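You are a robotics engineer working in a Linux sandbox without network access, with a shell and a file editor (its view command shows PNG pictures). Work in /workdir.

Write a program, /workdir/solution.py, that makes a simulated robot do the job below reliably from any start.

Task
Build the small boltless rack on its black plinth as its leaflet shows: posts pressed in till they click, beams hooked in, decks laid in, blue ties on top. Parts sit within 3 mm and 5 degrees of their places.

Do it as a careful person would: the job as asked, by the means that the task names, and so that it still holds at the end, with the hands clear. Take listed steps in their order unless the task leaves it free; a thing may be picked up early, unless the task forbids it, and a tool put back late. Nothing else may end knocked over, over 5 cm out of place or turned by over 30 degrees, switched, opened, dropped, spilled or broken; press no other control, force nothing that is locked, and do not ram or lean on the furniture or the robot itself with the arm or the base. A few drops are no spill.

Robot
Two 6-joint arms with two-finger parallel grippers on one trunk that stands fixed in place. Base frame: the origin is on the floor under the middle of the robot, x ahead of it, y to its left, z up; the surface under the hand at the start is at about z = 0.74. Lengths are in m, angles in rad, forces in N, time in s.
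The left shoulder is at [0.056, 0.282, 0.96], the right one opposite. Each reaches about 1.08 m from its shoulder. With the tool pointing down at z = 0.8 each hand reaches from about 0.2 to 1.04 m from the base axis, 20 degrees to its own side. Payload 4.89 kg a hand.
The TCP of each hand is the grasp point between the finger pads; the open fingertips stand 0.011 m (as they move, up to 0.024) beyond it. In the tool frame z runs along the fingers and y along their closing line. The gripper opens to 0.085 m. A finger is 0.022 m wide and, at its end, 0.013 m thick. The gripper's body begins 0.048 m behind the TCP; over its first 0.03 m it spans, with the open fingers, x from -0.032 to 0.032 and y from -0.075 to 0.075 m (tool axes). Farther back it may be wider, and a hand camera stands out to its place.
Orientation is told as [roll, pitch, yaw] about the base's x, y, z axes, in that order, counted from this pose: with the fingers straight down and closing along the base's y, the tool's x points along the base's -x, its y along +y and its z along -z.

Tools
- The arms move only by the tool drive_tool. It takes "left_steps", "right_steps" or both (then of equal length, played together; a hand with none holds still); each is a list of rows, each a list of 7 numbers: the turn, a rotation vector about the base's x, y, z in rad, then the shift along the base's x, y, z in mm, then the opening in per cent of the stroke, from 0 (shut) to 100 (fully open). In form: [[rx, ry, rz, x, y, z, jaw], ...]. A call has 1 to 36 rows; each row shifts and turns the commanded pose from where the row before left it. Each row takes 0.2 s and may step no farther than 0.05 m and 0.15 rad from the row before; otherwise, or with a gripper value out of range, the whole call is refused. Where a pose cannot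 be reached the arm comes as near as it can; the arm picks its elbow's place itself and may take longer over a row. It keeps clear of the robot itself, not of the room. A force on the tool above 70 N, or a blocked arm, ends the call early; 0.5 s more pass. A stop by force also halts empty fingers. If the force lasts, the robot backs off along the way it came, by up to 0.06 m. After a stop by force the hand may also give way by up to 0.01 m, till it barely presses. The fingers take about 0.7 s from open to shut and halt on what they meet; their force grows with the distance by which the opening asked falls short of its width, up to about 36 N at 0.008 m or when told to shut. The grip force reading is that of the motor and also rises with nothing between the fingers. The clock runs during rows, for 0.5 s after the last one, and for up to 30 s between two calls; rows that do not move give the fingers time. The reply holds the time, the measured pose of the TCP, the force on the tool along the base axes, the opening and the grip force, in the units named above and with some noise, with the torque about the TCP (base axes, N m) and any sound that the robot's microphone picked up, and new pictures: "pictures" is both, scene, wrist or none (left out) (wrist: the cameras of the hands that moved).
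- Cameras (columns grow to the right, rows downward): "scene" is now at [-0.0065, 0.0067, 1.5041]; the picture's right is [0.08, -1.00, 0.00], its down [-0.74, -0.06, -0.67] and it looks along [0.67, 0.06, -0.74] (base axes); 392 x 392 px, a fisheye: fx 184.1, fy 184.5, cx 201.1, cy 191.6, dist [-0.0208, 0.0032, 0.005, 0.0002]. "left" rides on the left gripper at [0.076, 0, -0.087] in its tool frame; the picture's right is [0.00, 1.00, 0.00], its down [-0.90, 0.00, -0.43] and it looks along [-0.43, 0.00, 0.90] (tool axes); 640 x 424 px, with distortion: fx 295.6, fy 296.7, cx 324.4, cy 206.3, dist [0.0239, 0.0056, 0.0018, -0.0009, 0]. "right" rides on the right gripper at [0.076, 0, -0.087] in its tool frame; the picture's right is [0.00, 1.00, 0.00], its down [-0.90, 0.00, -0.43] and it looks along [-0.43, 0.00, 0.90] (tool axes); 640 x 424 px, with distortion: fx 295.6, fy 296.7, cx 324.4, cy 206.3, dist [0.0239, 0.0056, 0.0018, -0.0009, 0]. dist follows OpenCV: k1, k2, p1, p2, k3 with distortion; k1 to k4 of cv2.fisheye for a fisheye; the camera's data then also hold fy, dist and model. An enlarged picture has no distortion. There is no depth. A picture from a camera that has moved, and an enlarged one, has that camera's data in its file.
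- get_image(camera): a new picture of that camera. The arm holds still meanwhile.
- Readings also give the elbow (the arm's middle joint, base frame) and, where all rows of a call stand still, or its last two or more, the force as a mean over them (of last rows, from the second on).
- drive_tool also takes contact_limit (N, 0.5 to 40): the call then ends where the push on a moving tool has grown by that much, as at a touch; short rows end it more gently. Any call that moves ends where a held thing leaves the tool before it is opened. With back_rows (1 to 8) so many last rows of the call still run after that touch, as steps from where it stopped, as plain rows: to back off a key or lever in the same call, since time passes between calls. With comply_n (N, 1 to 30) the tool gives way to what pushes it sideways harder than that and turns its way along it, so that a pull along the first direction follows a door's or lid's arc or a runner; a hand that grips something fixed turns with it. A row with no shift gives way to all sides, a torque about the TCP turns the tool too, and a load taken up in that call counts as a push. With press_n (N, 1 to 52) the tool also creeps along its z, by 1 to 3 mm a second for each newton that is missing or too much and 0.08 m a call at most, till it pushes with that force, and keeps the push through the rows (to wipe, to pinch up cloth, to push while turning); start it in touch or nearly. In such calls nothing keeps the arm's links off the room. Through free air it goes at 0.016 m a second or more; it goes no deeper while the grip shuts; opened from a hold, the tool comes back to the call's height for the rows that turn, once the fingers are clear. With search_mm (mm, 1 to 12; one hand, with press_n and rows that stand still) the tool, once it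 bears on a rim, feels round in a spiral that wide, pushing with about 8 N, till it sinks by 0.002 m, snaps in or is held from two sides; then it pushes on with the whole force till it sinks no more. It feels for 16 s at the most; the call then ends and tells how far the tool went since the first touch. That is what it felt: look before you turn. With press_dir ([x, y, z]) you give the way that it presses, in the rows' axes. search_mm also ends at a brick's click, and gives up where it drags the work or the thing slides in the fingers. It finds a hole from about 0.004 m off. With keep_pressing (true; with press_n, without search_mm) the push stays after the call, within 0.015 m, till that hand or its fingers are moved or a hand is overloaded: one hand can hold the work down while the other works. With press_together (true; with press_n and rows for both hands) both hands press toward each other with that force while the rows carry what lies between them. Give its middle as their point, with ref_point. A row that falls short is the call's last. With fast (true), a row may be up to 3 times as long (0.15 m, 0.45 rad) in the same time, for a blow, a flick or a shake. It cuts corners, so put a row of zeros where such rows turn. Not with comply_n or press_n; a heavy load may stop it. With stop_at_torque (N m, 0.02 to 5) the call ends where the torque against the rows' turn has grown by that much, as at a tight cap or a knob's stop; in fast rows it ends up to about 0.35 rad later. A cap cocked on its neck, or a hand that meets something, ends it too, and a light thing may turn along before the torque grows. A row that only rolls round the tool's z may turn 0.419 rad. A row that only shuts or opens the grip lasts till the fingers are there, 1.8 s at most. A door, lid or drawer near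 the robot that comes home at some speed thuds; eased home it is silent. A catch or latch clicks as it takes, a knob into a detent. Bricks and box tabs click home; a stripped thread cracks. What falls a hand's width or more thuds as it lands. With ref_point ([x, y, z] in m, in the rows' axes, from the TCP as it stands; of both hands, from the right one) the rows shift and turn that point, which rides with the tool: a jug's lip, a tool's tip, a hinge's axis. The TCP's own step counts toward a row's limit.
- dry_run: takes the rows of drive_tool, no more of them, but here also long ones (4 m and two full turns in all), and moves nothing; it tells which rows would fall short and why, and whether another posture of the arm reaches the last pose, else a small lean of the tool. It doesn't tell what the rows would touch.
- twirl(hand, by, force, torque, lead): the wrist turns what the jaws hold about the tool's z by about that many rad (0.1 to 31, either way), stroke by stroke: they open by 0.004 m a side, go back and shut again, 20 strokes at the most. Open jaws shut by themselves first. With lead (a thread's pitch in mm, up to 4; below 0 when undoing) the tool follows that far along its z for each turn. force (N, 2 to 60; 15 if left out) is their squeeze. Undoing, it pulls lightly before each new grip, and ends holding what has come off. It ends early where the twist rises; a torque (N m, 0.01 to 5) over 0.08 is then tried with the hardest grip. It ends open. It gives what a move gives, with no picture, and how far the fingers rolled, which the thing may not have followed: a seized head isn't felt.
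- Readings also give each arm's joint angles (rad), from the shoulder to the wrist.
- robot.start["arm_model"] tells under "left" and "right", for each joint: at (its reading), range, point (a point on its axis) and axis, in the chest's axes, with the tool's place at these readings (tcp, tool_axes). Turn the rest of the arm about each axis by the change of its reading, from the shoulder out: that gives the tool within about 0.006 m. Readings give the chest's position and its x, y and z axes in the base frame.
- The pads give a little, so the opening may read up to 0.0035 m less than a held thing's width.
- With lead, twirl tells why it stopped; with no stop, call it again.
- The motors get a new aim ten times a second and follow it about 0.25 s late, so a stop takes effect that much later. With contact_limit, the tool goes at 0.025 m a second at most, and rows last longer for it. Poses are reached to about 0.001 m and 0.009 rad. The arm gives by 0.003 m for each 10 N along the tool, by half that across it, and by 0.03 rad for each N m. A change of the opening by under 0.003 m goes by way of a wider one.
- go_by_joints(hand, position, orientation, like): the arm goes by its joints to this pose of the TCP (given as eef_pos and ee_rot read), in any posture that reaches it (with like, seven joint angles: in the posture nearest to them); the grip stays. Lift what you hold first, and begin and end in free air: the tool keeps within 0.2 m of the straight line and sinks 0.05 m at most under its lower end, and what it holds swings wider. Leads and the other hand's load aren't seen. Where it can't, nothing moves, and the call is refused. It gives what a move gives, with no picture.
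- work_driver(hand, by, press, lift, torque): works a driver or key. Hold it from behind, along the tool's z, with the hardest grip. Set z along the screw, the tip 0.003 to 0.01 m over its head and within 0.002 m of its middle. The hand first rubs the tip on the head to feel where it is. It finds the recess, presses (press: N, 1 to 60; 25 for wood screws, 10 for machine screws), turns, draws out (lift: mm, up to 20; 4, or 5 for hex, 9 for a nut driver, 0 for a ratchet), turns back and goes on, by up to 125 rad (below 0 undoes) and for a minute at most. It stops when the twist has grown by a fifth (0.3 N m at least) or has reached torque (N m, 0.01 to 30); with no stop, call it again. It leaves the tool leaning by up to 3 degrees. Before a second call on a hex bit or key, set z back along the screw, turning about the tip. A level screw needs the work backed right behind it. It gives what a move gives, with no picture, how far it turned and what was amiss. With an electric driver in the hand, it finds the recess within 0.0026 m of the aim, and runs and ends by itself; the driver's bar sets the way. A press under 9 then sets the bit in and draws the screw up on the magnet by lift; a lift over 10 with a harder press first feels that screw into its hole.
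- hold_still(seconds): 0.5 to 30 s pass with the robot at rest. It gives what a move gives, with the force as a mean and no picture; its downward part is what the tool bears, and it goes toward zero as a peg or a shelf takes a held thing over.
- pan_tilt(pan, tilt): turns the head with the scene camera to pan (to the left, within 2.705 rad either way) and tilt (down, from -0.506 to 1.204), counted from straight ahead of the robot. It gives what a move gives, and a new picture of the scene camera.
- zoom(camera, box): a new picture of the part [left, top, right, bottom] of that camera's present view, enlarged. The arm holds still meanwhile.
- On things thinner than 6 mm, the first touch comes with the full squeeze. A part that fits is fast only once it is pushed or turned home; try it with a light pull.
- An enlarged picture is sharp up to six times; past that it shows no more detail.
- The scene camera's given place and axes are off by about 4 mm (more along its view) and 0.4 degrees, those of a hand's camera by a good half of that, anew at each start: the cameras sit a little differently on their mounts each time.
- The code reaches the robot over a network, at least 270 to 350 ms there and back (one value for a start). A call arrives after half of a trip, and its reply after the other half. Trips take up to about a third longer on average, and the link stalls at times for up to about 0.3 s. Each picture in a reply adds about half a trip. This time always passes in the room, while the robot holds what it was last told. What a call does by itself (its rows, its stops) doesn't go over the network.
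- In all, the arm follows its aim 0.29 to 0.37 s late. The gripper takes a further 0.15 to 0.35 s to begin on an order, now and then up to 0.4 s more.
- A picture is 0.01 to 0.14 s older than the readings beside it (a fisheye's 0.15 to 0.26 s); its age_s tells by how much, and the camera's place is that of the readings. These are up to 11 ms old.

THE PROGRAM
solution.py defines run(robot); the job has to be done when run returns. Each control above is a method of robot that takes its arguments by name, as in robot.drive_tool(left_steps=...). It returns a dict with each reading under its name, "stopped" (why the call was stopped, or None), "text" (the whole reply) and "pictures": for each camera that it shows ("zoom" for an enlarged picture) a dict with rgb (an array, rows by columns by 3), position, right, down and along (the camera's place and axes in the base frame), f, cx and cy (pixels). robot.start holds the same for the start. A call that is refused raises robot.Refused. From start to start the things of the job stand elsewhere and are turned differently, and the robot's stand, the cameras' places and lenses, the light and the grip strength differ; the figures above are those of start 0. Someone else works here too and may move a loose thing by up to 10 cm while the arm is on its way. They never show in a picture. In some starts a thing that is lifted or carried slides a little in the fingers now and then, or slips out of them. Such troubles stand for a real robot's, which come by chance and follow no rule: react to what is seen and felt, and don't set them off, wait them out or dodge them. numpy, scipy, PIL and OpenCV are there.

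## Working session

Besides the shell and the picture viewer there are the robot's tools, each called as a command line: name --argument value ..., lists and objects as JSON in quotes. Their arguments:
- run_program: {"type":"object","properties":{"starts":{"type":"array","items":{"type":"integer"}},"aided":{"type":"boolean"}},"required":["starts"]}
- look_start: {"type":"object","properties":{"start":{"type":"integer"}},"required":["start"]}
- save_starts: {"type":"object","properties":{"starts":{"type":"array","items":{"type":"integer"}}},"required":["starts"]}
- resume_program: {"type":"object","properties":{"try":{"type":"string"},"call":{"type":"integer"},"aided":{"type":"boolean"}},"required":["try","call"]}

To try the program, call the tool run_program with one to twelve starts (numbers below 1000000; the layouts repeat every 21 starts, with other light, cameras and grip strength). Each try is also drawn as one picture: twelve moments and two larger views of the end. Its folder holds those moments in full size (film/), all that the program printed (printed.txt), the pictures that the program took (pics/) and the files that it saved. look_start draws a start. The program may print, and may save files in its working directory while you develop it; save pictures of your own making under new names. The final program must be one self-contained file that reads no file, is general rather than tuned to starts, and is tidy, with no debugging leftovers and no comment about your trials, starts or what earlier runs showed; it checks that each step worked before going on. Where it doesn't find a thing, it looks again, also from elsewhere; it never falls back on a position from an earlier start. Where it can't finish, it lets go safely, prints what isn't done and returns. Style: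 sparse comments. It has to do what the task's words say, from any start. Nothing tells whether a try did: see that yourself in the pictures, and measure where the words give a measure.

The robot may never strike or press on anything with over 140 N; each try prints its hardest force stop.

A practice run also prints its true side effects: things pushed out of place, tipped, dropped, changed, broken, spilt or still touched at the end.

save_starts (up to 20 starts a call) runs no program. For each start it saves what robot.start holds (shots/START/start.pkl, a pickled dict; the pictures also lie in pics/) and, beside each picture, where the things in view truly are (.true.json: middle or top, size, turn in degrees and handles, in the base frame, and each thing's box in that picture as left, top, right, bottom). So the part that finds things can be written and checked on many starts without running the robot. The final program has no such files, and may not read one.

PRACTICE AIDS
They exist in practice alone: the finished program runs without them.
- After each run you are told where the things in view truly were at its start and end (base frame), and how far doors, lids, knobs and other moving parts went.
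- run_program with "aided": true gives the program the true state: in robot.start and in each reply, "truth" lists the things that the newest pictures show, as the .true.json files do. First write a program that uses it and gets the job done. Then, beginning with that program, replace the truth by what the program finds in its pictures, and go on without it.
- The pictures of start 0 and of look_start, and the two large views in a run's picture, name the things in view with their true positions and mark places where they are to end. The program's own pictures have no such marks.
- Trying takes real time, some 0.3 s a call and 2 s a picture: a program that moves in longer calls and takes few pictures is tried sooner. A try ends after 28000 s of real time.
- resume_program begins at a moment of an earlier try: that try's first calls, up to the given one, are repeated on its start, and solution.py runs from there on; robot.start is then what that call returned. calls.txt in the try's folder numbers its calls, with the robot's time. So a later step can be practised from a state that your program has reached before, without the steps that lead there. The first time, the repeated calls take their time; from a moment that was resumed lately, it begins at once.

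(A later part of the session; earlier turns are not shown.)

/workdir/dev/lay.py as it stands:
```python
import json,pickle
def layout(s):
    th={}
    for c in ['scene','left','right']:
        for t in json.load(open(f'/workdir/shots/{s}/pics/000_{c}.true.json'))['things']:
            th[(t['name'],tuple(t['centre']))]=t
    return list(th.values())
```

```bash
cd /workdir && cat src/70_find.py src/75_moves.py src/78_plan.py
```

```text
# ---------------------------------------------------------------- finding the parts

LONG_AXES = {'plinth': X, 'post': Z, 'beam': X, 'deck': X, 'tie': Y}
VOXEL = 5 * MM


def grid(*axes):
    return np.stack(np.meshgrid(*axes, indexing='ij'), -1)


def table_tone(views, centre):
    """The warmest of the common pale colours round this spot of the work surface."""
    spots = centre + grid(np.arange(-0.24, 0.24, 0.012), np.arange(-0.24, 0.24, 0.012), [0]).reshape(-1, 3)
    found = []
    for view in views:
        uv, inside = view.project(spots)
        found.append(tones(sample(cv2.blur(view.rgb, (3, 3)), uv[inside & ~view.hidden(spots)])))
    found = np.concatenate(found)
    trials = found[::len(found) // 400 + 1]
    alike = cdist(trials / [1, 1, 8], found / [1, 1, 8]) < 0.03
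    coolness = trials[:, 1] - trials[:, 0]
    counts = alike.sum(1) * ramp(coolness, -0.6, -0.45) * np.exp(-7 * np.maximum(coolness, -0.35))
    return np.median(found[alike[counts.argmax()]], 0)


def rod(axis, middle, length, girths):
    """Points along a slim part, and rows of points beside it and beyond its ends."""
    along, *across = np.roll(np.eye(3), -axis, 0)
    rows = [np.outer(np.linspace(-0.4, 0.4, 5) * length, along) + s * g * a for s in SIGNS for g, a in zip(girths, across)]
    ends = np.outer([-1, -1, 1, 1, 1], along) * (length / 2 + 11)
    return [(middle + p) * MM for p in (np.outer(np.linspace(-0.48, 0.48, 16) * length, along), np.concatenate(rows + [ends]))]


def plate(length, width, height):
    """Points within the rim of a flat part, and rows of points round it."""
    line, half = np.linspace(-0.8, 0.8, 5), np.array([length, width, 0]) / 2
    rim = np.concatenate([np.c_[line, s + 0 * line, 0 * line][:, order] for s in SIGNS for order in ([0, 1, 2], [1, 0, 2])])
    return [(height * Z + p) * MM for p in (np.r_[rim * (half - 6), rim[::2] * half / 2], rim * (half + 7))]


CORES = {'plinth': plate(260, 140, 14), 'deck': plate(180, 114, 10), 'post': rod(2, 102.5 * Z, 205, (22, 22)),
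         'beam': rod(0, 20 * Z, 203, (15, 20)), 'tie': rod(1, 14 * Z, 130, (22, 21))}


class Votes:
    """For each voxel of a block, the share of the views in which it has the colour of each kind of part."""

    def __init__(self, views, corner, size, barred=()):
        cells = grid(*(np.arange(1.5 * VOXEL, s, 4 * VOXEL) for s in size))
        coarse = apply(corner, cells.reshape(-1, 3))
        fine = grid(*[(np.arange(4) - 1.5) * VOXEL] * 3).reshape(-1, 3) @ corner[:3, :3].T
        wanted = distance_to(barred, coarse[:, None], 0) > 0
        total = np.zeros((len(coarse), 64, len(KINDS) + 1), np.float32)
        weight = np.full((len(coarse), 64, 1), 0.3, np.float32)
        for view in views:
            seen = view.project(coarse)[1] & wanted
            seen[seen] = ~view.hidden(coarse[seen])
            uv, inside = view.project(coarse[seen, None] + fine)
            total[seen] += view.likeness(uv) * inside[..., None]
            weight[seen] += inside[..., None]
        votes = (total / weight).reshape(cells.shape[:3] + (4, 4, 4, -1)).transpose(6, 0, 3, 1, 4, 2, 5)
        votes = votes.reshape(-1, *4 * np.array(cells.shape[:3]))
        self.corner, self.bare = corner, votes[-1, :, :, 0] > 0.55
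        self.votes = dict(zip(KINDS, votes))

    def score(self, kind, poses):
        """How well the part's colour fills it, and not its surroundings, in each pose."""
        inner, outer = (ndimage.map_coordinates(self.votes[kind], apply(inverse(self.corner) @ poses, p).T / VOXEL, order=1)
                        for p in CORES[kind])
        sides = (outer ** 2).reshape(-1, 5, len(poses)).mean(1)
        return inner.mean(0) ** 2 - 0.6 * sides.mean(0) - 0.3 * sides.max(0)

    def best_apart(self, kind, poses, count, apart):
        poses = poses[np.argsort(-self.score(kind, poses))[:3000]]
        axes, middles = poses[:, :3, :3] @ LONG_AXES[kind], apply(poses, SHAPES[kind].middle[None])[:, 0]
        kept, left = [], np.ones(len(poses), bool)
        while left.any() and len(kept) < count:
            i = left.argmax()
            kept.append(i)
            away = middles - middles[i]
            away -= 0.8 * np.outer(away @ axes[i], axes[i])
            left &= np.linalg.norm(away, axis=1) + 0.05 * np.linalg.norm(np.cross(axes, axes[i]), axis=1) > apart
        return poses[kept]

    def guesses(self, kind, count, rng, tries=30000):
        """The best poses for a kind of part: drawn at random round the votes, then improved by trial."""
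        middle, inner, votes = SHAPES[kind].middle, CORES[kind][0], self.votes[kind] ** 2
        flat = kind in ('plinth', 'deck')
        chance = np.maximum(votes - (0 if flat else ndimage.uniform_filter(votes, 13)), 0).astype(float) ** 3 + 1e-12
        if kind != 'post':
            chance[:, :, 8:] *= 0.05
        seeds = np.c_[np.unravel_index(rng.choice(chance.size, tries, p=chance.ravel() / chance.sum()), chance.shape)]
        tilts = rng.choice([0, 0, 0, 90, 90, *range(55, 90, 5)], tries) * DEG * (kind == 'post')
        R = turn(np.outer(rng.uniform(0, 2 * np.pi, tries), Z)) @ turn(np.outer(tilts, X))
        poses = pose(apply(self.corner, seeds * VOXEL) - (R @ rng.choice(inner, tries)[..., None])[..., 0], R)
        poses[rng.random(tries) < {'plinth': 1, 'deck': 0.8}.get(kind, 0), 2, 3] = TABLE_Z
        freedom = np.array([0, 0, 1, 1, 1, 0]) if kind == 'plinth' else 1
        for keep, size in zip((200, 160, 120, 80, 80, 60, 60, 40, 40), (1, 1, 1, 0.6, 0.6, 0.4, 0.4, 0.25, 0.15)):
            poses = np.repeat(self.best_apart(kind, poses, keep, 0.012), 40, 0)
            steps = rng.normal(size=(len(poses), 6)) * (rng.random((len(poses), 6)) < 0.5) * freedom * size
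            steps[::40] = 0
            axes = poses[:, :3, :3] @ LONG_AXES[kind] * (not flat)
            spin, shift = (s + k * axes * dot(axes, s)[:, None] for s, k in zip(np.split(steps, 2, 1), (-1, 2.5)))
            R = turn(0.07 * spin) @ poses[:, :3, :3]
            poses = pose(apply(poses, middle[None])[:, 0] + 0.005 * shift - R @ middle, R)
            poses = poses[self.score(kind, poses).reshape(-1, 40).argmax(1) + np.arange(0, len(poses), 40)]
        return self.best_apart(kind, poses, count, 0.02)


def variants(kind, T):
    """The ways a part may lie along the line that its colour fills."""
    core = CORES[kind][0].mean(0)
    along = T[:3, :3] @ LONG_AXES[kind]
    if kind == 'deck':
        return [T]
    if kind == 'post' and abs(along[2]) > 0.9:
        return [flat_pose(*apply(T, core)[:2], TABLE_Z + 4 * MM, yaw * DEG) for yaw in range(0, 180, 30)]
    aside = unit(np.cross(Z, along))
    up = np.cross(along, aside)
    lying = {'post': [np.c_[aside, up, along], np.c_[-aside, up, -along]], 'beam': [np.c_[along, aside, up]],
             'tie': [np.c_[-aside, along, up]]}[kind]
    rolls = np.arange(4) * (45 if kind == 'post' else 90) * DEG
    return [pose(apply(T, core) - R @ core, R) for R in (turn(along * roll) @ R for R in lying for roll in rolls)]


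def levelled(part):
    """Takes out a tilt that is only noise; tells whether the part stands level."""
    tilt = np.cross(part.pose[:3, 2], Z)
    stands = part.pose[2, 2] > np.cos((2.5 if part.kind in ('post', 'deck') else 12) * DEG) and abs(part.pose[2, 0]) < 0.04
    if stands:
        part.pose = turned(part.pose, unit(tilt) * np.arcsin(np.linalg.norm(tilt)), part.middle)
    return stands


def best_fit(kind, poses, views, reaches, freedom, others, keep=1):
    """Fits the edges from each of these poses; gives the parts that the views bear out best."""
    tried = [Part(kind, T) for T in poses]
    for part in tried:
        fit([part], views, reaches, freedom, others)
    return sorted(tried, key=lambda p: -edge_support(p, views, others)[0] - 0.1 * (p.pose[2, 2] > 0.99))[:keep]


def resting(part):
    return on_table(part) if part.kind == 'plinth' else level(part) if levelled(part) else free(part)


def pin_down(guess, views, others):
    """The exact pose of a part that has been found roughly."""
    kind, others = guess.kind, [p for p in others if p is not guess]
    views = [v for v in views if v.project(apply(guess.pose, CORES[kind][0]))[1].mean() > 0.3]
    rough = best_fit(kind, variants(kind, guess.pose), views, (9, 6, 4), resting, others, 3)
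    part = best_fit(kind, [p.pose for p in rough], views, (6, 4, 3), resting, others)[0]
    along = part.pose[:3, :3] @ LONG_AXES[kind]
    nearby = [shifted(part.pose, s * 9 * MM * along) for s in (0, -1, 1)]
    nearby += [turned(part.pose, s * 25 * DEG * along, part.middle) for s in SIGNS if kind == 'post']
    return best_fit(kind, nearby, views, (5, 4, 3, 2), resting, others)[0]


def contrast(part, views, others):
    """How much more the part has its colour than what is seen on either side of it."""
    inner, found = apply(part.pose, CORES[part.kind][0]), [np.zeros(12)]
    for view in views:
        aside = unit(np.cross(part.pose[:3, :3] @ LONG_AXES[part.kind], inner - view.pose[:3, 3]))
        uv, inside = view.project(inner + np.multiply.outer([0, -1, 1], aside * (0.125 if part.kind == 'deck' else 0.021)))
        likeness = view.likeness(uv)[..., KINDS.index(part.kind)]
        found.append((likeness[0] - 0.8 * likeness[1:].max(0))[inside.all(0) & ~view.hidden(inner, others)])
    return np.concatenate(found).mean()


def merit(part, views, others):
    others = [p for p in others if p is not part]
    return edge_support(part, views, others)[0] + 0.4 * min(contrast(part, views, others), 0.5)


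def overlap(part, others):
    inner = apply(part.pose, CORES[part.kind][0])
    return np.mean(distance_to([p.solid for p in others], inner[:, None], 0) < 3 * MM) > 0.3


def find_plinth(views, rng):
    votes = Votes(views, pose((0.42, -0.55, TABLE_Z + 9 * MM)), (0.8, 1.05, 0.02))
    T = votes.guesses('plinth', 1, rng)
    if votes.score('plinth', T)[0] < 0.3:
        return None
    return Part('plinth', T[0] @ (HALF_TURN if T[0, 0, 1] < 0 else np.eye(4)))


def find_parts(views, votes, known, wanted, rng):
    """Looks for the wanted kinds of part, apart from those that are known."""
    found = list(known)
    for kind in ('deck', 'beam', 'tie', 'post'):
        merits, enough = {}, len(found) + wanted[kind]
        guesses = [Part(kind, T) for T in votes.guesses(kind, 30, rng)] if wanted[kind] else []
        for guess in sorted(guesses, key=lambda p: -contrast(p, views, found) - votes.score(kind, p.pose[None])[0])[:9]:
            sure = found + [p for p in merits if merits[p] > 0.55]
            if len(sure) < enough and not overlap(guess, sure):
                part = pin_down(guess, views, sure)
                if not overlap(part, sure):
                    merits[part] = merit(part, views, sure)
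        for part in sorted(merits, key=merits.get, reverse=True):
            if merits[part] > 0.42 and len(found) < enough and not overlap(part, found):
                found.append(part)
    return found[len(known):]


# ---------------------------------------------------------------- moving about and looking

PARKED_EYE = np.array([0.50, 0.46, 1.17])
UNSEEN = Shape([box(1600, (-450, 400), (0, 235))], 1e3)


def corners(low, high):
    return np.array(list(itertools.product(*zip(low, high))))


def camera_poses(eye, target, rolls):
    """Tool poses that put the camera at the eye, with the target well clear of the fingers in the picture."""
    along = unit(target - eye)
    right = unit(np.cross(Z, along * [1, 1, 0] + 1e-4 * X))
    C = pose(eye, np.c_[right, np.cross(along, right), along])
    return C @ pose(rotation=turn(np.outer(rolls, Z)) @ turn(-9 * DEG * X)) @ inverse(CAMERA_IN_TOOL)


class Worker:
    """Moves the arms among the things that are known."""

    def __init__(self, robot):
        self.rig = Rig(robot)
        self.rng = np.random.default_rng(0)
        self.rack, self.built, self.loose, self.unseen = None, [], [], True

    def rack_solids(self, slots):
        return [(SHAPES['plinth'], self.rack.pose)] + [(SHAPES[s.kind], self.rack.pose @ s.pose) for s in slots]

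    def solids(self, arm):
        other = self.rig.other(arm)
        return ([p.solid for p in self.loose if p is not arm.load] + (self.rack_solids(self.built) if self.rack else []) +
                [other.body.balls(other.tool) + [0, 0, 0, 0.004]])

    @property
    def zones(self):
        if self.rack is None:
            return [(UNSEEN, flat_pose(0.9, 0, TABLE_Z, -90 * DEG))]
        return [(BACKDROP, self.rack.pose)] + [(UNSEEN, self.rack.pose)] * self.unseen

    def travel(self, arm, goal):
        path = find_path(arm.body, arm.aim, goal, self.solids(arm), self.zones, self.rng)
        if path is None:
            raise Trouble(f'no free way for the {arm.name} arm')
        stop = arm.follow(path, still=1)
        if stop:
            raise Trouble(f'the {arm.name} arm was stopped: {stop}')

    def park(self, arm):
        """Draws the arm back to where it is out of the way and its camera watches the rack."""
        target = (self.rack.pose[:3, 3] if self.rack else np.array([0.85, 0, TABLE_Z])) + 0.1 * Z
        goal = camera_poses(PARKED_EYE * [1, arm.side, 1], target, [0])[0]
        if gap(arm.aim, goal)[0] > 0.02 or gap(arm.aim, goal)[1] > 0.1:
            self.travel(arm, goal)
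        if arm.opening < STROKE and not arm.load:
            arm.set_jaws(STROKE)

    def look_from(self, arm, eye, target):
        """A picture of the target from the eye, or from as near to it as the arm gets."""
        home = PARKED_EYE * [1, arm.side, 1] + 0.05 * Z
        for share in np.arange(0, 1, 0.1):
            poses = camera_poses(eye + share * (home - eye), target, np.arange(-180, 180, 15) * DEG)
            room = arm.body.room(poses, self.solids(arm), self.zones)
            poses = poses[(room > [0.04, 0.02, 0.015]).all(1)]
            if len(poses):
                self.travel(arm, poses[np.argmin(poses[:, 2, 2] + 0.12 * poses[:, 0, 0])])
                return arm.look()
        return arm.look()


# ---------------------------------------------------------------- choosing what to move

Transfer = namedtuple('Transfer', 'cost arm part grasp width way_out way_in slot')
STEPS = rack_steps()
SLOTS = [slot for step in STEPS for slot in step]
HOPELESS = 25


def blocked(kind, poses, solids):
    """Whether a part would run into one of the solids along these poses."""
    poses = np.concatenate([between(A, B, 8 * MM) for A, B in zip(poses, poses[1:])])
    return distance_to(solids, apply(poses, CORES[kind][0]), 0).min() < 2 * MM


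class Planner(Worker):
    def rates(self, part, ways, built, loose):
        """For each arm, the costs and ways of all grasps at one end of a transfer."""
        others = [p.solid for p in loose if p is not part]
        ways = [way._replace(cost=way.cost + HOPELESS * blocked(part.kind, way.poses, others)) for way in ways]
        return [best_rates(arm.side, GRASPS[part.kind], ways, self.rack_solids(built) + others, self.zones)
                for arm in self.rig.arms]

    def cheapest(self, part, picks, places, slot=None):
        grasps = GRASPS[part.kind]
        costs = np.array([pick[0] + place[0] for pick, place in zip(picks, places)]) + grasps.costs + part.shunned
        a, i = np.unravel_index(costs.argmin(), costs.shape)
        return Transfer(min(costs[a, i], HOPELESS), self.rig.arms[a], part, grasps.poses[i], grasps.widths[i],
                        picks[a][1][i], places[a][1][i], slot)

    def pick_cost(self, part, built, loose):
        rates = self.rates(part, ways_out(part), built, loose)
        return min(HOPELESS, *(np.min(costs + GRASPS[part.kind].costs) for costs, _ in rates))

    def open_slots(self, kind):
        return [s for s in SLOTS if s.kind == kind and s not in self.built]

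    def state_before(self, slot):
        """What will be built, and what of other kinds will still lie about, when it is this slot's turn."""
        earlier = SLOTS[:SLOTS.index(slot)]
        later_kinds = {s.kind for s in SLOTS if s not in earlier} - {slot.kind}
        return {*self.built, *earlier}, [p for p in self.loose if p.kind in later_kinds]

    def later_costs(self, parts, slots):
        """What it will cost to bring each of the parts to each of the slots."""
        costs = np.zeros((len(parts), len(slots)))
        for j, slot in enumerate(slots if len(parts) > 1 else ()):
            state = self.state_before(slot)
            places = self.rates(parts[0], ways_in(slot, self.rack.pose), *state)
            for i, part in enumerate(parts):
                costs[i, j] = self.cheapest(part, self.rates(part, ways_out(part), *state), places).cost
        return costs

    def at_risk(self, step):
        """Parts of other kinds that this step would put out of reach."""
        near = [p for p in self.loose if p.kind != step[0].kind and np.linalg.norm(p.middle - self.rack.middle) < 0.33]
        after = [self.pick_cost(p, self.built + step, []) for p in near]
        return [p for p, cost in zip(near, after) if cost > 10 and cost > self.pick_cost(p, self.built, []) + 4]

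    def hindrance(self, risky, built, loose):
        return sum(self.pick_cost(p, self.built + built, loose) - self.pick_cost(p, self.built, []) for p in risky)

    def next_transfer(self, step):
        """The best move for the open slots of a step, bearing in mind the parts that come after."""
        parts, slots = [p for p in self.loose if p.kind == step[0].kind], self.open_slots(step[0].kind)
        later, risky, options = self.later_costs(parts, slots), self.at_risk(step), []
        harm = {s: self.hindrance(risky, [s], []) for s in step if not any(other.behind(s) for other in step)}
        for i, part in enumerate(parts):
            picks = self.rates(part, ways_out(part), self.built, self.loose)
            relief = self.hindrance(risky, [], [part])
            for slot in harm:
                places = self.rates(part, ways_in(slot, self.rack.pose), self.built, self.loose)
                transfer = self.cheapest(part, picks, places, slot)
                rest = np.delete(np.delete(later, i, 0), slots.index(slot), 1)
                total = 0.9 * transfer.cost + rest[linear_sum_assignment(rest)].sum() + harm[slot] - relief
                options.append((total + 999 * (transfer.cost == HOPELESS), transfer))
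        transfer = min(options, key=lambda option: option[0])[1]
        first = [(p, HOPELESS) for p in risky if harm[transfer.slot] > 2 or len(step) == 1]
        first += [(p, cost - 2) for p, cost in [*zip(parts, later.min(1)), (transfer.part, transfer.cost)] if cost > 12]
        if transfer.cost == HOPELESS:
            ends = [transfer.part.middle, (self.rack.pose @ transfer.slot.pose)[:3, 3]]
            first += [(p, HOPELESS) for p in sorted(self.loose, key=lambda p: cdist([p.middle], ends).min())[:4]]
        for part, least in first:
            detour = self.detour(part, least, part in parts)
            if detour:
                return detour
        if transfer.cost == HOPELESS:
            raise Trouble(f'no way to bring a {transfer.slot.kind} to its place')
        return transfer

    def free_spots(self, part, briefly):
        """Poses in which the part can rest on bare table, the handiest first; for a short while also on the plinth."""
        count, corner, shape = 6000, self.votes.corner, part.shape
        room = ndimage.distance_transform_edt(self.votes.bare) * VOXEL
        places = apply(corner, self.rng.random((count, 3)) * [*room.shape, 0] * VOXEL) * [1, 1, 0] + TABLE_Z * Z
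        on_plinth = np.arange(count) < 40 * briefly
        places[on_plinth] = apply(self.rack.pose, self.rng.uniform(-1, 1, (on_plinth.sum(), 3)) * [0.03, 0.02, 0] + PLINTH_TOP * MM * Z)
        rest = pose((0, POST_LENGTH / 2, 10 * MM), turn(90 * DEG * X)) if part.kind == 'post' else np.eye(4)
        poses = pose(places, turn(np.outer(self.rng.uniform(0, 2 * np.pi, count), Z))) @ rest
        under = apply(inverse(corner) @ poses, shape.points[::9]).T[:2] / VOXEL
        poses = poses[on_plinth | (ndimage.map_coordinates(room, under, order=1).min(0) > 0.009)]
        solids = self.rack_solids(self.built) + [p.solid for p in self.loose if p is not part]
        poses = poses[distance_to(solids, apply(shifted(poses, 8 * MM * Z), shape.points[::3]), 0) > 7 * MM]
        return poses[np.argsort(poses[:, 0, 3] - 20 * poses[:, 2, 3] + self.rng.uniform(0, 0.3, len(poses)))]

    def detour(self, part, least, briefly):
        """A transfer to a free spot from which the part can be built in, if that costs less than the given least."""
        picks, best = self.rates(part, ways_out(part), self.built, self.loose), None
        states = [(self.state_before(s), s) for s in self.open_slots(part.kind)]
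        onward = [(state, self.rates(part, ways_in(slot, self.rack.pose), *state)) for state, slot in states]
        for T in self.free_spots(part, briefly)[:70]:
            ways = [Way([T, shifted(T, LIFT * Z)])]
            transfer = self.cheapest(part, picks, self.rates(part, ways, self.built, self.loose))
            if transfer.cost < least:
                cost = transfer.cost + min(self.cheapest(Part(part.kind, T), self.rates(part, ways, *state), places).cost
                                           for state, places in onward)
                if cost < least:
                    best, least = transfer, cost
        return best
```

```bash
cd /workdir && cat src/80_job.py dev/log.py dev/tools.py dev/mont.py
```

```text
# ---------------------------------------------------------------- the job

LOOKOUTS = {'left': [((-0.26, -0.22, 0.46), (-0.24, -0.04, 0.04)), ((-0.42, 0.0, 0.42), (-0.22, 0.03, 0.05)),
                     ((-0.06, -0.10, 0.44), (-0.25, 0.0, 0.05))],
            'right': [((0.10, -0.24, 0.46), (0.08, -0.08, 0.0)), ((0.33, -0.06, 0.42), (0.10, -0.06, 0.0))]}
HEAD_TILES = [((-0.42, -0.28, 0), (-0.05, 0.15, 0.1)), ((-0.2, -0.25, 0), (0.2, 0.1, 0.1)), ((0.0, -0.3, 0), (0.4, 0.12, 0))]
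TABLE_MIDDLE = np.array([0.82, 0, TABLE_Z])
ENGAGED = {'post': 22 * MM, 'beam': 13 * MM, 'deck': 8 * MM, 'tie': 12 * MM}


def nearest_twin(T, to):
    """The pose or its half turn, which looks the same."""
    return min((T, T @ HALF_TURN), key=lambda twin: gap(twin, to)[1])


def stray(kind, A, B):
    """How far apart any point of a part is between two poses."""
    return np.linalg.norm(apply(A, SHAPES[kind].points) - apply(B, SHAPES[kind].points), axis=1).max()


class Builder(Planner):
    def set_built(self, slots):
        self.built = slots
        boxes = [SHAPES['plinth'].boxes] + [SHAPES[s.kind].boxes + np.r_[np.tile(s.pose[:3, 3], 2), 0, 0] for s in slots]
        self.rack.shape = Shape(np.concatenate(boxes), 3.5, np.concatenate(boxes)[:, 7])

    def watch(self, arm, points):
        """Pictures of these points from the hand, the head and the other hand."""
        views = [arm.look(), self.rig.zoom(points), self.rig.zoom(points, self.rig.other(arm))]
        return [v for v in views if v]

    # -------------------------------------------------------- surveying

    def look_round(self, wander):
        """Pictures of the whole work surface; with wander, from places a little off the usual ones."""
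        views = [self.rig.zoom(apply(self.rack.pose, corners(*tile))) for tile in HEAD_TILES]
        for arm in self.rig.arms:
            for eye, target in LOOKOUTS[arm.name]:
                eye, target = np.array([eye, target]) + wander * self.rng.uniform(-1, 1, (2, 3)) * [1, 1, 0.2]
                views.append(self.look_from(arm, *apply(self.rack.pose, np.array([eye, target]))))
            self.park(arm)
            views.append(arm.look())
        return [v for v in views if v]

    def first_look(self):
        """Finds the plinth and learns how the cameras sit and how they see colour."""
        rig = self.rig
        for arm in rig.arms:
            self.park(arm)
        rig.turn_head(TABLE_MIDDLE + 0.04 * Z)
        rough = [rig.zoom(TABLE_MIDDLE + corners((-0.25, -0.35, 0), (0.25, 0.3, 0)))]
        for views in (rough, [arm.look() for arm in rig.arms]):
            for view in views:
                view.camera.table_tone = table_tone([view], TABLE_MIDDLE)
            self.rack = self.rack or find_plinth(views, self.rng)
        if self.rack is None:
            raise Trouble('the plinth is not to be seen')
        views = self.look_round(0)
        for camera in rig.cameras:
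            camera.table_tone = table_tone([v for v in views if v.camera is camera], self.rack.pose[:3, 3])
        by_head, by_hands = (find_plinth([v for v in views if (v.camera is rig.head) == head], self.rng) for head in (True, False))
        if by_head and by_hands:
            seen, true = (unit(apply(inverse(rig.scene.pose), p.middle)) for p in (by_head, by_hands))
            rig.head.error = rig.head.error + np.r_[np.cross(seen, true), 0, 0, 0]
        self.rack = by_hands or self.rack
        fit([self.rack], views, (8, 6, 4, 3, 2, 2), on_table, cameras=rig.cameras)
        return views

    def locate_rack(self, views):
        fit([self.rack], views, (8, 5, 3, 2), on_table, self.loose)
        if edge_support(self.rack, views, self.loose)[0] < 0.3:
            found = find_plinth(views, self.rng)
            if found is None:
                raise Trouble('the plinth is not to be seen')
            self.rack.pose = found.pose
            fit([self.rack], views, (8, 6, 4, 3, 2), on_table)

    def survey(self, wander=0.0):
        """Takes stock of the rack and of all the parts that are not built in."""
        self.unseen, first = True, self.rack is None
        for arm in self.rig.arms:
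            self.park(arm)
        views = self.first_look() if first else self.look_round(wander)
        self.locate_rack(views)
        self.set_built([slot for slot in self.built if self.misfit(slot, views) < 2.5 * MM])
        known = [self.rack, *self.loose]
        for part in self.loose:
            fit([part], views, (4, 3, 2), resting, known)
        self.loose = [p for p in self.loose if merit(p, views, known) > 0.55]
        wanted = Counter(s.kind for s in SLOTS if s not in self.built) - Counter(p.kind for p in self.loose)
        self.votes = Votes(views, self.rack.pose @ pose((-0.54, -0.42, 2 * MM)), (1.06, 0.78, 0.24), [(BACKDROP, self.rack.pose)])
        self.loose += find_parts(views, self.votes, [self.rack, *self.loose], wanted, self.rng)
        fit([self.rack, *self.loose], views, (4, 3, 2, 2), resting, cameras=self.rig.cameras)
        if first:
            for camera in self.rig.cameras:
                camera.settle()
        self.unseen = False

    def misfit(self, slot, views):
        """How far the views show a part from its place in the rack."""
        rest = copy.copy(self)
        rest.rack = copy.copy(self.rack)
        rest.set_built([s for s in self.built if s is not slot])
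        place = self.rack.pose @ slot.pose
        others = [rest.rack, *self.loose]
        part = best_fit(slot.kind, [place, shifted(place, 5 * MM * Z)], views, (4, 3, 2, 1.5), snug, others)[0]
        support, count = edge_support(part, views, others)
        self.note('misfit', slot.name, inverse(place) @ part.pose, support, count)
        return stray(slot.kind, part.pose, place) if support > 0.2 or count < 30 else np.inf

    # -------------------------------------------------------- picking up

    def glide(self, arm, goal, limit=5, step=6 * MM):
        stop = arm.slide(goal, step, contact_limit=limit, still=1)
        if stop:
            raise Trouble(f'the {arm.name} hand was stopped: {stop}')

    def take(self, transfer):
        arm, part, way = transfer.arm, transfer.part, transfer.way_out
        self.park(self.rig.other(arm))
        arm.set_jaws(transfer.width + way.jaw_room)
        grip = way.poses[0] @ transfer.grasp
        self.travel(arm, shifted(grip, -BACK_OFF * grip[:3, 2]))
        before, known = part.pose, [self.rack, *self.loose]
        views = self.watch(arm, apply(before, part.shape.points))
        guesses = [before] + [shifted(before, s * 6 * MM * before[:3, :3] @ LONG_AXES[part.kind]) for s in SIGNS]
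        others = [p for p in known if p is not part]
        part.pose = best_fit(part.kind, guesses, views, (7, 5, 3, 2, 2), lambda p: resting(p) * [1, 1, 1, 1, 1, 0.3], others)[0].pose
        support = edge_support(part, views, known)[0]
        self.note('prelook', inverse(before) @ part.pose, support, views=views)
        if support < 0.27 or stray(part.kind, before, part.pose) > 0.012:
            raise Trouble(f'the {part.kind} is not where it was')
        grip = part.pose @ inverse(before) @ grip
        self.glide(arm, shifted(grip, -0.7 * BACK_OFF * grip[:3, 2]))
        self.glide(arm, grip)
        arm.trim(0 * Z, 1.2 * MM)
        arm.set_jaws(0)
        if abs(arm.width - transfer.width) > 4 * MM or arm.width < 1.5 * MM:
            raise Trouble(f'the fingers missed the {part.kind}')
        arm.load, arm.held = part, inverse(transfer.grasp)
        self.glide(arm, shifted(arm.aim, LIFT * Z), 15)

    # -------------------------------------------------------- putting in

    def measure(self, arm):
        """Finds from pictures how the load sits in the fingers and where the rack is."""
        part, tool = arm.load, arm.tool
        points = apply(part.pose, part.shape.points)
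        views = self.watch(arm, np.r_[points + 0.025 * (Y + Z), points - 0.025 * (Y + Z)])
        others = [p for p in self.loose if p is not part]
        before, rack = part.pose, self.rack.pose
        guesses = [before] + [shifted(before, s * 9 * MM * tool[:3, axis]) for s in SIGNS for axis in (0, 2)]
        guesses += [turned(before, s * 9 * DEG * tool[:3, 1], tool[:3, 3]) for s in SIGNS]
        part.pose = best_fit(part.kind, guesses, views, (9, 6, 4, 3), lambda p: pinched(p, tool), [self.rack, *others])[0].pose
        fit([self.rack, part], views, (4, 3, 2, 1.5, 1.5), lambda p: pinched(p, tool) if p is part else on_table(p),
            others, [v.camera for v in views])
        supports = [edge_support(p, views, [self.rack, *self.loose])[0] for p in (part, self.rack)]
        self.note('measure', inverse(before) @ part.pose, inverse(rack) @ self.rack.pose, *supports, views=views)
        if min(supports) < 0.25:
            raise Trouble(f'the {part.kind} or the rack is not where it was')
        arm.held = inverse(tool) @ part.pose

    def grip_at(self, arm, place):
        """The tool pose that holds the load at this place in the rack's frame."""
        return self.rack.pose @ place @ inverse(arm.held)

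    def line_up(self, arm, place, tolerance):
        self.measure(arm)
        self.glide(arm, self.grip_at(arm, place))
        arm.trim(arm.held[:3, 3], tolerance)

    def thread(self, arm, outside, inside):
        """Takes a beam in between the posts one end after the other; an end that bumps tells which way to shift."""
        depth, offset = inside[1, 3] - outside[1, 3], 0.0
        hinge = outside[:3, 3] - 0.1 * X
        askew = turned(outside, Z * (depth - 9 * MM) / 0.2, hinge)
        for _ in range(6):
            for place, aside, on_bump in ((outside, -1.1, 0), (askew, -1.1, -1.1), (askew, 0.2, 0), (inside, 0.2, 0.7)):
                goal = self.grip_at(arm, shifted(place, (offset + aside) * MM * X))
                stop = arm.slide(goal, 2 * MM, contact_limit=3.5, still=1)
                self.note('thread', offset, aside, arm=arm)
                if stop and on_bump:
                    offset += on_bump
                    break
                if place is outside:
                    arm.trim(arm.held[:3, 3], 0.4 * MM)
            else:
                return
            self.check_load(arm)
            arm.slide(self.grip_at(arm, outside), 3 * MM, still=1)
            self.measure(arm)
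        raise Trouble('the beam does not go between the posts')

    def check_load(self, arm):
        if arm.width < 1.5 * MM:
            raise Trouble(f'the {arm.load.kind} slipped out of the fingers')

    def press_home(self, arm, seat):
        """Lowers the load into its seat; tells whether it got there."""
        kind = arm.load.kind
        for limit in (4, 10, 16, 22):
            stop = arm.slide(self.grip_at(arm, shifted(seat, -2.5 * MM * Z)), 2 * MM, contact_limit=limit)
            self.check_load(arm)
            height = (inverse(self.rack.pose) @ arm.load.pose - seat)[2, 3]
            self.note('press', limit, height * 1000, arm=arm)
            if 'snap' in self.rig.heard or height < (2 if kind == 'deck' else 0) * MM or not stop:
                return True
            if height > ENGAGED[kind] - 3 * MM and limit > 4:
                return False
        return height < 2 * MM

    def build_in(self, transfer):
        arm, slot = transfer.arm, transfer.slot
        seat, hover, *outer = (inverse(self.rack.pose) @ T for T in transfer.way_in.poses)
        self.travel(arm, self.grip_at(arm, outer[-1]))
        for place, following in zip(outer[::-1], [*outer[-2::-1], hover]):
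            self.line_up(arm, place, MM)
            if slot.kind == 'beam' and following is hover:
                self.thread(arm, place, hover)
            else:
                self.glide(arm, self.grip_at(arm, following))
        for aside in ((0, 0), (0, 0), (0, 1), (0, -1), (1, 0), (-1, 0), (0, 2), (0, -2)):
            aside = np.r_[aside, 0] * MM * ([0.3, 1, 0] if slot.kind == 'beam' else 1)
            self.line_up(arm, shifted(hover, aside), 0.4 * MM)
            if self.press_home(arm, shifted(seat, aside)):
                break
            arm.slide(self.grip_at(arm, hover), still=1)
        else:
            raise Trouble(f'the {slot.name} does not go in')
        part = self.let_go(arm)
        part.pose = self.rack.pose @ slot.pose
        self.loose.remove(part)
        views = self.watch(arm, apply(part.pose, part.shape.points))
        self.set_built(self.built + [slot])
        fit([self.rack], views, (3, 2), on_table, self.loose)
        self.note('placed', views=views)
        if self.misfit(slot, views) > 2.5 * MM:
            raise Trouble(f'the {slot.name} does not sit right')

    def set_down(self, transfer):
        arm, (spot, above) = transfer.arm, transfer.way_in.poses
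        self.travel(arm, above @ inverse(arm.held))
        self.measure(arm)
        self.glide(arm, above @ inverse(arm.held))
        arm.slide(shifted(spot, -4 * MM * Z) @ inverse(arm.held), 2 * MM, contact_limit=3)
        self.let_go(arm).pose = spot

    def let_go(self, arm):
        part, arm.load = arm.load, None
        if part:
            arm.set_jaws(arm.width + JAW_ROOM)
        arm.slide(shifted(arm.aim, -BACK_OFF * arm.aim[:3, 2]), contact_limit=8, still=1)
        return part

    def note(self, *args, **kwargs):
        pass

    # -------------------------------------------------------- the whole

    def work(self):
        self.survey()
        for step in STEPS:
            while set(step) - set(self.built):
                transfer = self.next_transfer([s for s in step if s not in self.built])
                self.note('transfer', transfer=transfer)
                self.take(transfer)
                if transfer.slot:
                    self.build_in(transfer)
                else:
                    self.set_down(transfer)
        for arm in self.rig.arms:
            self.park(arm)


def run(robot):
    builder = Builder(robot)
    try:
        builder.work()
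    except Trouble as trouble:
        print('Not done:', trouble)


import pickle, time, sys, traceback
np.set_printoptions(precision=2, suppress=True, linewidth=200)
def pp(T): return '[%s|%s]' % (' '.join('%.1f' % v for v in T[:3, 3] * 1000), ' '.join('%.1f' % v for v in np.degrees(turn_of(T[:3, :3]))))
LOG = []; TEXT = open('log.txt', 'w')
def say(*a):
    print(*a, file=TEXT, flush=True)
def pack(v, rig):
    who = 'scene' if v.camera is rig.head else [a.name for a in rig.arms if a.camera is v.camera][0]
    return dict(who=who, rgb=v.rgb.astype(np.uint8), given=v.given, focal=v.focal, centre=v.centre, lens=v.lens, fisheye=v.fisheye, balls=v.balls,
                screens=[(s.boxes, T) for s, T in v.screens], err=v.camera.error.copy(), expected=v.camera.expected.copy(), tone=v.camera.table_tone)
def note(self, tag, *args, views=None, arm=None, transfer=None):
    rig = self.rig
    out = [pp(a) if np.shape(a) == (4, 4) else '%.2f' % a if isinstance(a, float) else str(a) for a in args]
    if transfer:
        t = transfer; G = t.grasp
        out += [t.slot.name if t.slot else 'DETOUR ' + t.part.kind, t.arm.name, 'cost %.1f' % t.cost, 'from', pp(t.part.pose), 'grasp', pp(G), 'twist %.0f' % np.degrees(gap(t.way_out.poses[0], t.part.pose)[1]),
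                'lean %.0f' % np.degrees(np.arccos(min(1, t.way_in.poses[0][2, 2]))), 'tool', pp(t.way_in.poses[0] @ G @ pose(rotation=TOOL_DOWN))]
    if arm:
        out += ['F', arm.force, 'T', arm.reading('torque'), 'w %.1f' % (arm.width * 1000), 'load', pp(inverse(self.rack.pose) @ arm.load.pose) if arm.load else '', rig.heard, (rig.reply['stopped'] or '')[:30]]
    if views:
        LOG.append(dict(tag=tag, n=len(LOG), views=[pack(v, rig) for v in views], rack=(self.rack.pose, [s.name for s in self.built]), loose=[(p.kind, p.pose) for p in self.loose],
                        arms=[(a.tool, a.width, a.load and self.loose.index(a.load)) for a in rig.arms]))
        pickle.dump(LOG[-1], open('v%03d.pkl' % (len(LOG) - 1), 'wb')); LOG[-1] = None
        out.append('v%d' % (len(LOG) - 1))
    say('%s%d %.0f' % ('' if transfer else '  ', CALLS[0], rig.reply['time_s']), tag, *out)
Builder.note = note
CALLS = [0]
_call = Rig.call
def call(self, tool, **a):
    CALLS[0] += 1
    r = _call(self, tool, **a)
    heard = [l for l in r['text'].split('\n') if 'heard' in l]
    if r.get('stopped') or heard: say('    call', CALLS[0], tool, r.get('stopped') or '', *heard)
    return r
Rig.call = call
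_init = Trouble.__init__
def tinit(self, *a):
    _init(self, *a); say('TROUBLE', CALLS[0], *a)
Trouble.__init__ = tinit
import os; os.environ['OMP_NUM_THREADS']=os.environ['OPENBLAS_NUM_THREADS']='1'
import sys,pickle,glob,time
sys.path.insert(0,'/workdir/dev')
from mont import mont
from lay import layout
def load(*nums):
    g={}
    for f in sorted(glob.glob('/workdir/src/*.py')):
        if not nums or int(f.split('/')[-1][:2])<=nums[0]: exec(compile(open(f).read(),f,'exec'),g)
    return g
import numpy as np,cv2
np.set_printoptions(precision=3,suppress=True,linewidth=180)
def overlay(g,view,parts,k=2,crop=None,gam=0.7):
    im=(255*(view.rgb[:,:,::-1]/255.)**gam).astype(np.uint8)
    im=cv2.resize(im,None,fx=k,fy=k,interpolation=cv2.INTER_CUBIC)
    for p in parts:
        e=g['Edges'](view,p,parts); uv,o=e.uv,e.outline
        for (u,v),oo in zip((uv+0.5)*k-0.5,o): cv2.circle(im,(int(u*16),int(v*16)),12,(0,255,0) if oo else (255,0,255),-1,cv2.LINE_AA,4)
    if crop: im=im[crop[1]*k:crop[3]*k,crop[0]*k:crop[2]*k]
    return im
def true_parts(g,things):
    out=[]
    for t in things:
        k=t['name'].split()[-1]
        if k in g['SHAPES']:
            T=g['flat_pose'](*t['centre'][:2],t['foot_top_z'][0],np.radians(t['yaw']))
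            p=g['Part'](k,T); p.truth=t; out.append(p)
    return out
def ppose(T):
    from scipy.spatial.transform import Rotation
    return '%s %s'%(np.round(T[:3,3]*1000,2),np.round(Rotation.from_matrix(T[:3,:3]).as_euler('xyz',degrees=True),2))
def unpack(g,items):
    cams={'scene':g['Camera'](0.005,0.007),'left':g['Camera'](0.0025,0.004),'right':g['Camera'](0.0025,0.004)}; out=[]
    for d in items:
        v=object.__new__(g['View']); v.camera=cams[d['who']]; v.who=d['who']
        v.screens=[(g['hand_outline'](w),T) for w,T in d['hands']]; v.balls=d['balls']
        v.given,v.focal,v.centre,v.lens,v.fisheye=d['given'],d['focal'],d['centre'],d['lens'],d['fisheye']
        v.rgb=d['rgb'].astype(np.float32); v.size=np.array(v.rgb.shape[1::-1]); v.slopes={}; v.colours=None
        v.camera.saved=d['err']; out.append(v)
    return out,cams
def survey_data(g,s):
    S,tr=pickle.load(open(glob.glob(f'/workdir/runs/01[134]_start{s}/survey.pkl')[0],'rb'))
    V,cams=unpack(g,S); parts=[]
    for t in tr:
        k=t['name'].split()[-1]
        if k in g['SHAPES']:
            R=g['turn'](g['Z']*np.radians(t['yaw']))@g['turn'](g['X']*np.radians(t['tilt'])*(t['tilt']>20))
            p=g['Part'](k,g['pose'](np.array(t['centre'])-R@g['SHAPES'][k].middle,R)); p.truth=t
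            if k=='plinth' and p.pose[0,1]<0: p.pose=p.pose@g['HALF_TURN']
            parts.append(p)
    return V,cams,parts,tr
import sys, cv2, numpy as np
def mont(files, cols, out, w=None):
    ims=[cv2.imread(f) if isinstance(f,str) else f for f in files]
    if w: ims=[cv2.resize(i,(w,int(i.shape[0]*w/i.shape[1])),interpolation=cv2.INTER_AREA if w<i.shape[1] else cv2.INTER_CUBIC) for i in ims]
    H=max(i.shape[0] for i in ims); W=max(i.shape[1] for i in ims)
    rows=(len(ims)+cols-1)//cols
    o=np.zeros((rows*H,cols*W,3),np.uint8)
    for k,i in enumerate(ims):
        o[(k//cols)*H:(k//cols)*H+i.shape[0],(k%cols)*W:(k%cols)*W+i.shape[1]]=i
    cv2.imwrite(out,o)
if __name__=='__main__':
    mont(sys.argv[4:],int(sys.argv[2]),sys.argv[1],int(sys.argv[3]) or None)
```

run_program --starts '[21,22,24,29]'

```text
start 21: the program ran to its end; ended at 362 s after 161 calls; force stops 0; side effects: cr beam00 is still touched; picture: runs/015_start21/film.png
truly, at the start (base frame, m): rack plinth middle [0.898, -0.072, 0.759], turned -93.0 degrees; rack beam middle [0.654, -0.085, 0.761], turned -90.0 degrees; rack beam middle [0.691, -0.085, 0.761], turned -90.0 degrees; rack deck middle [0.701, -0.324, 0.757], turned -84.0 degrees; rack beam middle [0.728, -0.085, 0.761], turned -90.0 degrees; rack beam middle [0.765, -0.085, 0.761], turned -90.0 degrees; rack deck middle [0.899, -0.308, 0.757], turned -4.0 degrees; end tie middle [0.674, 0.18, 0.75], turned -6.0 degrees; end tie middle [0.753, 0.123, 0.75], turned 13.0 degrees; rack post middle [1.021, 0.044, 0.842], turned -97.0 degrees; rack post middle [0.86, 0.163, 0.85], turned -116.0 degrees; rack post middle [1.043, 0.107, 0.842], turned -161.0 degrees; rack post middle [0.883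, 0.22, 0.85], turned -25.0 degrees
truly, at the end (base frame, m): rack plinth middle [0.898, -0.072, 0.759], turned -93.0 degrees; rack beam middle [0.655, -0.085, 0.789], turned -91.0 degrees; rack beam middle [0.691, -0.085, 0.761], turned -90.0 degrees; rack deck middle [0.701, -0.324, 0.757], turned -84.0 degrees; rack beam middle [0.728, -0.085, 0.761], turned -90.0 degrees; rack beam middle [0.765, -0.085, 0.761], turned -90.0 degrees; rack deck middle [0.899, -0.308, 0.757], turned -4.0 degrees; end tie middle [0.674, 0.18, 0.75], turned -6.0 degrees; end tie middle [0.753, 0.123, 0.75], turned 13.0 degrees; rack post middle [0.841, -0.179, 0.86], turned -93.0 degrees; rack post middle [0.944, -0.184, 0.859], turned -92.0 degrees; rack post middle [0.852, 0.041, 0.859], turned 88.0 degrees; rack post middle [0.956, 0.036, 0.859], turned -93.0 degrees
Not done: no free way for the right arm

start 22: the program ran to its end; ended at 378 s after 172 calls; force stops 0; side effects: cr beam00 is still touched; picture: runs/015_start22/film.png
truly, at the start (base frame, m): rack plinth middle [0.916, -0.188, 0.759], turned -85.0 degrees; rack beam middle [0.621, -0.285, 0.753], turned -88.0 degrees; rack beam middle [0.753, -0.358, 0.753], turned -6.0 degrees; rack deck middle [0.749, -0.474, 0.757], turned 180.0 degrees; rack beam middle [0.728, -0.185, 0.761], turned -90.0 degrees; rack beam middle [0.765, -0.185, 0.761], turned -90.0 degrees; rack deck middle [0.933, -0.45, 0.757], turned -92.0 degrees; end tie middle [0.682, 0.083, 0.75], turned 4.0 degrees; end tie middle [0.773, 0.024, 0.75], turned -12.0 degrees; rack post middle [1.036, -0.019, 0.842], turned -99.0 degrees; rack post middle [0.703, -0.042, 0.842], turned 45.0 degrees; rack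 post middle [1.093, 0.083, 0.842], turned 61.0 degrees; rack post middle [0.866, 0.072, 0.85], turned 41.0 degrees; white tray middle [0.73, 0.34, 0.76], turned -90.0 degrees
truly, at the end (base frame, m): rack plinth middle [0.916, -0.188, 0.759], turned -85.0 degrees; rack beam middle [0.622, -0.286, 0.783], turned -88.0 degrees; rack beam middle [0.753, -0.358, 0.753], turned -6.0 degrees; rack deck middle [0.749, -0.474, 0.757], turned 180.0 degrees; rack beam middle [0.728, -0.185, 0.761], turned -90.0 degrees; rack beam middle [0.765, -0.185, 0.761], turned -90.0 degrees; rack deck middle [0.933, -0.45, 0.757], turned -92.0 degrees; end tie middle [0.682, 0.083, 0.75], turned 4.0 degrees; end tie middle [0.773, 0.024, 0.75], turned -12.0 degrees; rack post middle [0.958, -0.073, 0.859], turned -84.0 degrees; rack post middle [0.977, -0.293, 0.859], turned 96.0 degrees; rack post middle [0.855, -0.083, 0.859], turned 96.0 degrees; rack post middle [0.874, -0.302, 0.859], turned -86.0 degrees
Not done: no free way for the right arm

start 24: the program ran to its end; ended at 392 s after 167 calls; force stops 0; side effects: cr beam00 is still touched; picture: runs/015_start24/film.png
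truly, at the start (base frame, m): rack plinth middle [0.764, 0.016, 0.759], turned -134.0 degrees; rack beam middle [0.586, 0.2, 0.753], turned 41.0 degrees; rack beam middle [0.641, 0.158, 0.761], turned -135.0 degrees; rack deck middle [0.467, -0.029, 0.757], turned 133.0 degrees; rack beam middle [0.667, 0.132, 0.761], turned -135.0 degrees; rack beam middle [0.693, 0.106, 0.761], turned -135.0 degrees; rack deck middle [0.607, -0.233, 0.757], turned -53.0 degrees; end tie middle [0.765, 0.306, 0.75], turned 89.0 degrees; end tie middle [0.834, 0.243, 0.75], turned 127.0 degrees; rack post middle [0.851, 0.372, 0.842], turned -153.0 degrees; rack post middle [1.103, 0.169, 0.843], turned 145.0 degrees; rack post middle [0.828, 0.095, 0.766], turned -60.0 degrees; rack post middle [0.906, -0.04, 0.842], turned 112.0 degrees; counter rack leaflet middle [0.863, -0.283, 0.873], turned -137.0 degrees
truly, at the end (base frame, m): rack plinth middle [0.764, 0.016, 0.759], turned -134.0 degrees; rack beam middle [0.587, 0.2, 0.783], turned 41.0 degrees; rack beam middle [0.638, 0.16, 0.762], turned -135.0 degrees; rack deck middle [0.467, -0.029, 0.757], turned 133.0 degrees; rack beam middle [0.667, 0.132, 0.761], turned -135.0 degrees; rack beam middle [0.693, 0.106, 0.761], turned -135.0 degrees; rack deck middle [0.607, -0.233, 0.757], turned -53.0 degrees; end tie middle [0.765, 0.306, 0.75], turned 89.0 degrees; end tie middle [0.834, 0.243, 0.75], turned 127.0 degrees; rack post middle [0.65, -0.026, 0.859], turned -134.0 degrees; rack post middle [0.803, 0.131, 0.859], turned -134.0 degrees; rack post middle [0.878, 0.059, 0.86], turned 46.0 degrees; rack post middle [0.724, -0.099, 0.859], turned 45.0 degrees
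Not done: no free way for the left arm

start 29: the program ran to its end; ended at 295 s after 124 calls; force stops 0; side effects: none; picture: runs/015_start29/film.png
truly, at the start (base frame, m): rack plinth middle [0.868, -0.056, 0.759], turned -89.0 degrees; rack beam middle [0.623, -0.05, 0.753], turned -94.0 degrees; rack beam middle [0.656, 0.154, 0.753], turned -58.0 degrees; rack deck middle [0.711, -0.327, 0.757], turned -114.0 degrees; rack beam middle [0.729, -0.085, 0.761], turned -90.0 degrees; rack beam middle [0.766, -0.085, 0.761], turned -90.0 degrees; rack deck middle [0.908, -0.315, 0.757], turned -88.0 degrees; end tie middle [0.783, 0.168, 0.75], turned 179.0 degrees; end tie middle [0.74, 0.165, 0.75], turned -2.0 degrees; rack post middle [1.057, 0.215, 0.75], turned 102.0 degrees; rack post middle [0.995, 0.272, 0.842], turned 80.0 degrees; rack post middle [0.861, 0.334, 0.782], turned 91.0 degrees; rack post middle [0.743, 0.066, 0.842], turned 81.0 degrees
truly, at the end (base frame, m): rack plinth middle [0.868, -0.056, 0.759], turned -89.0 degrees; rack beam middle [0.623, -0.05, 0.753], turned -94.0 degrees; rack beam middle [0.656, 0.154, 0.753], turned -58.0 degrees; rack deck middle [0.711, -0.327, 0.757], turned -114.0 degrees; rack beam middle [0.729, -0.085, 0.761], turned -90.0 degrees; rack beam middle [0.766, -0.085, 0.761], turned -90.0 degrees; rack deck middle [0.908, -0.315, 0.757], turned -88.0 degrees; end tie middle [0.783, 0.168, 0.75], turned 179.0 degrees; end tie middle [0.74, 0.165, 0.75], turned -2.0 degrees; rack post middle [1.057, 0.215, 0.75], turned 102.0 degrees; rack post middle [0.815, 0.054, 0.859], turned 91.0 degrees; rack post middle [0.918, 0.055, 0.859], turned -89.0 degrees; rack post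 middle [0.922, -0.165, 0.859], turned 91.0 degrees; lip balm box middle [1.215, 0.205, 0.779], turned -89.0 degrees; lip balm box middle [1.219, 0.135, 0.779], turned -85.0 degrees; lip balm box middle [1.219, 0.275, 0.779], turned -94.0 degrees
Not done: the left arm fell short of its aim
```

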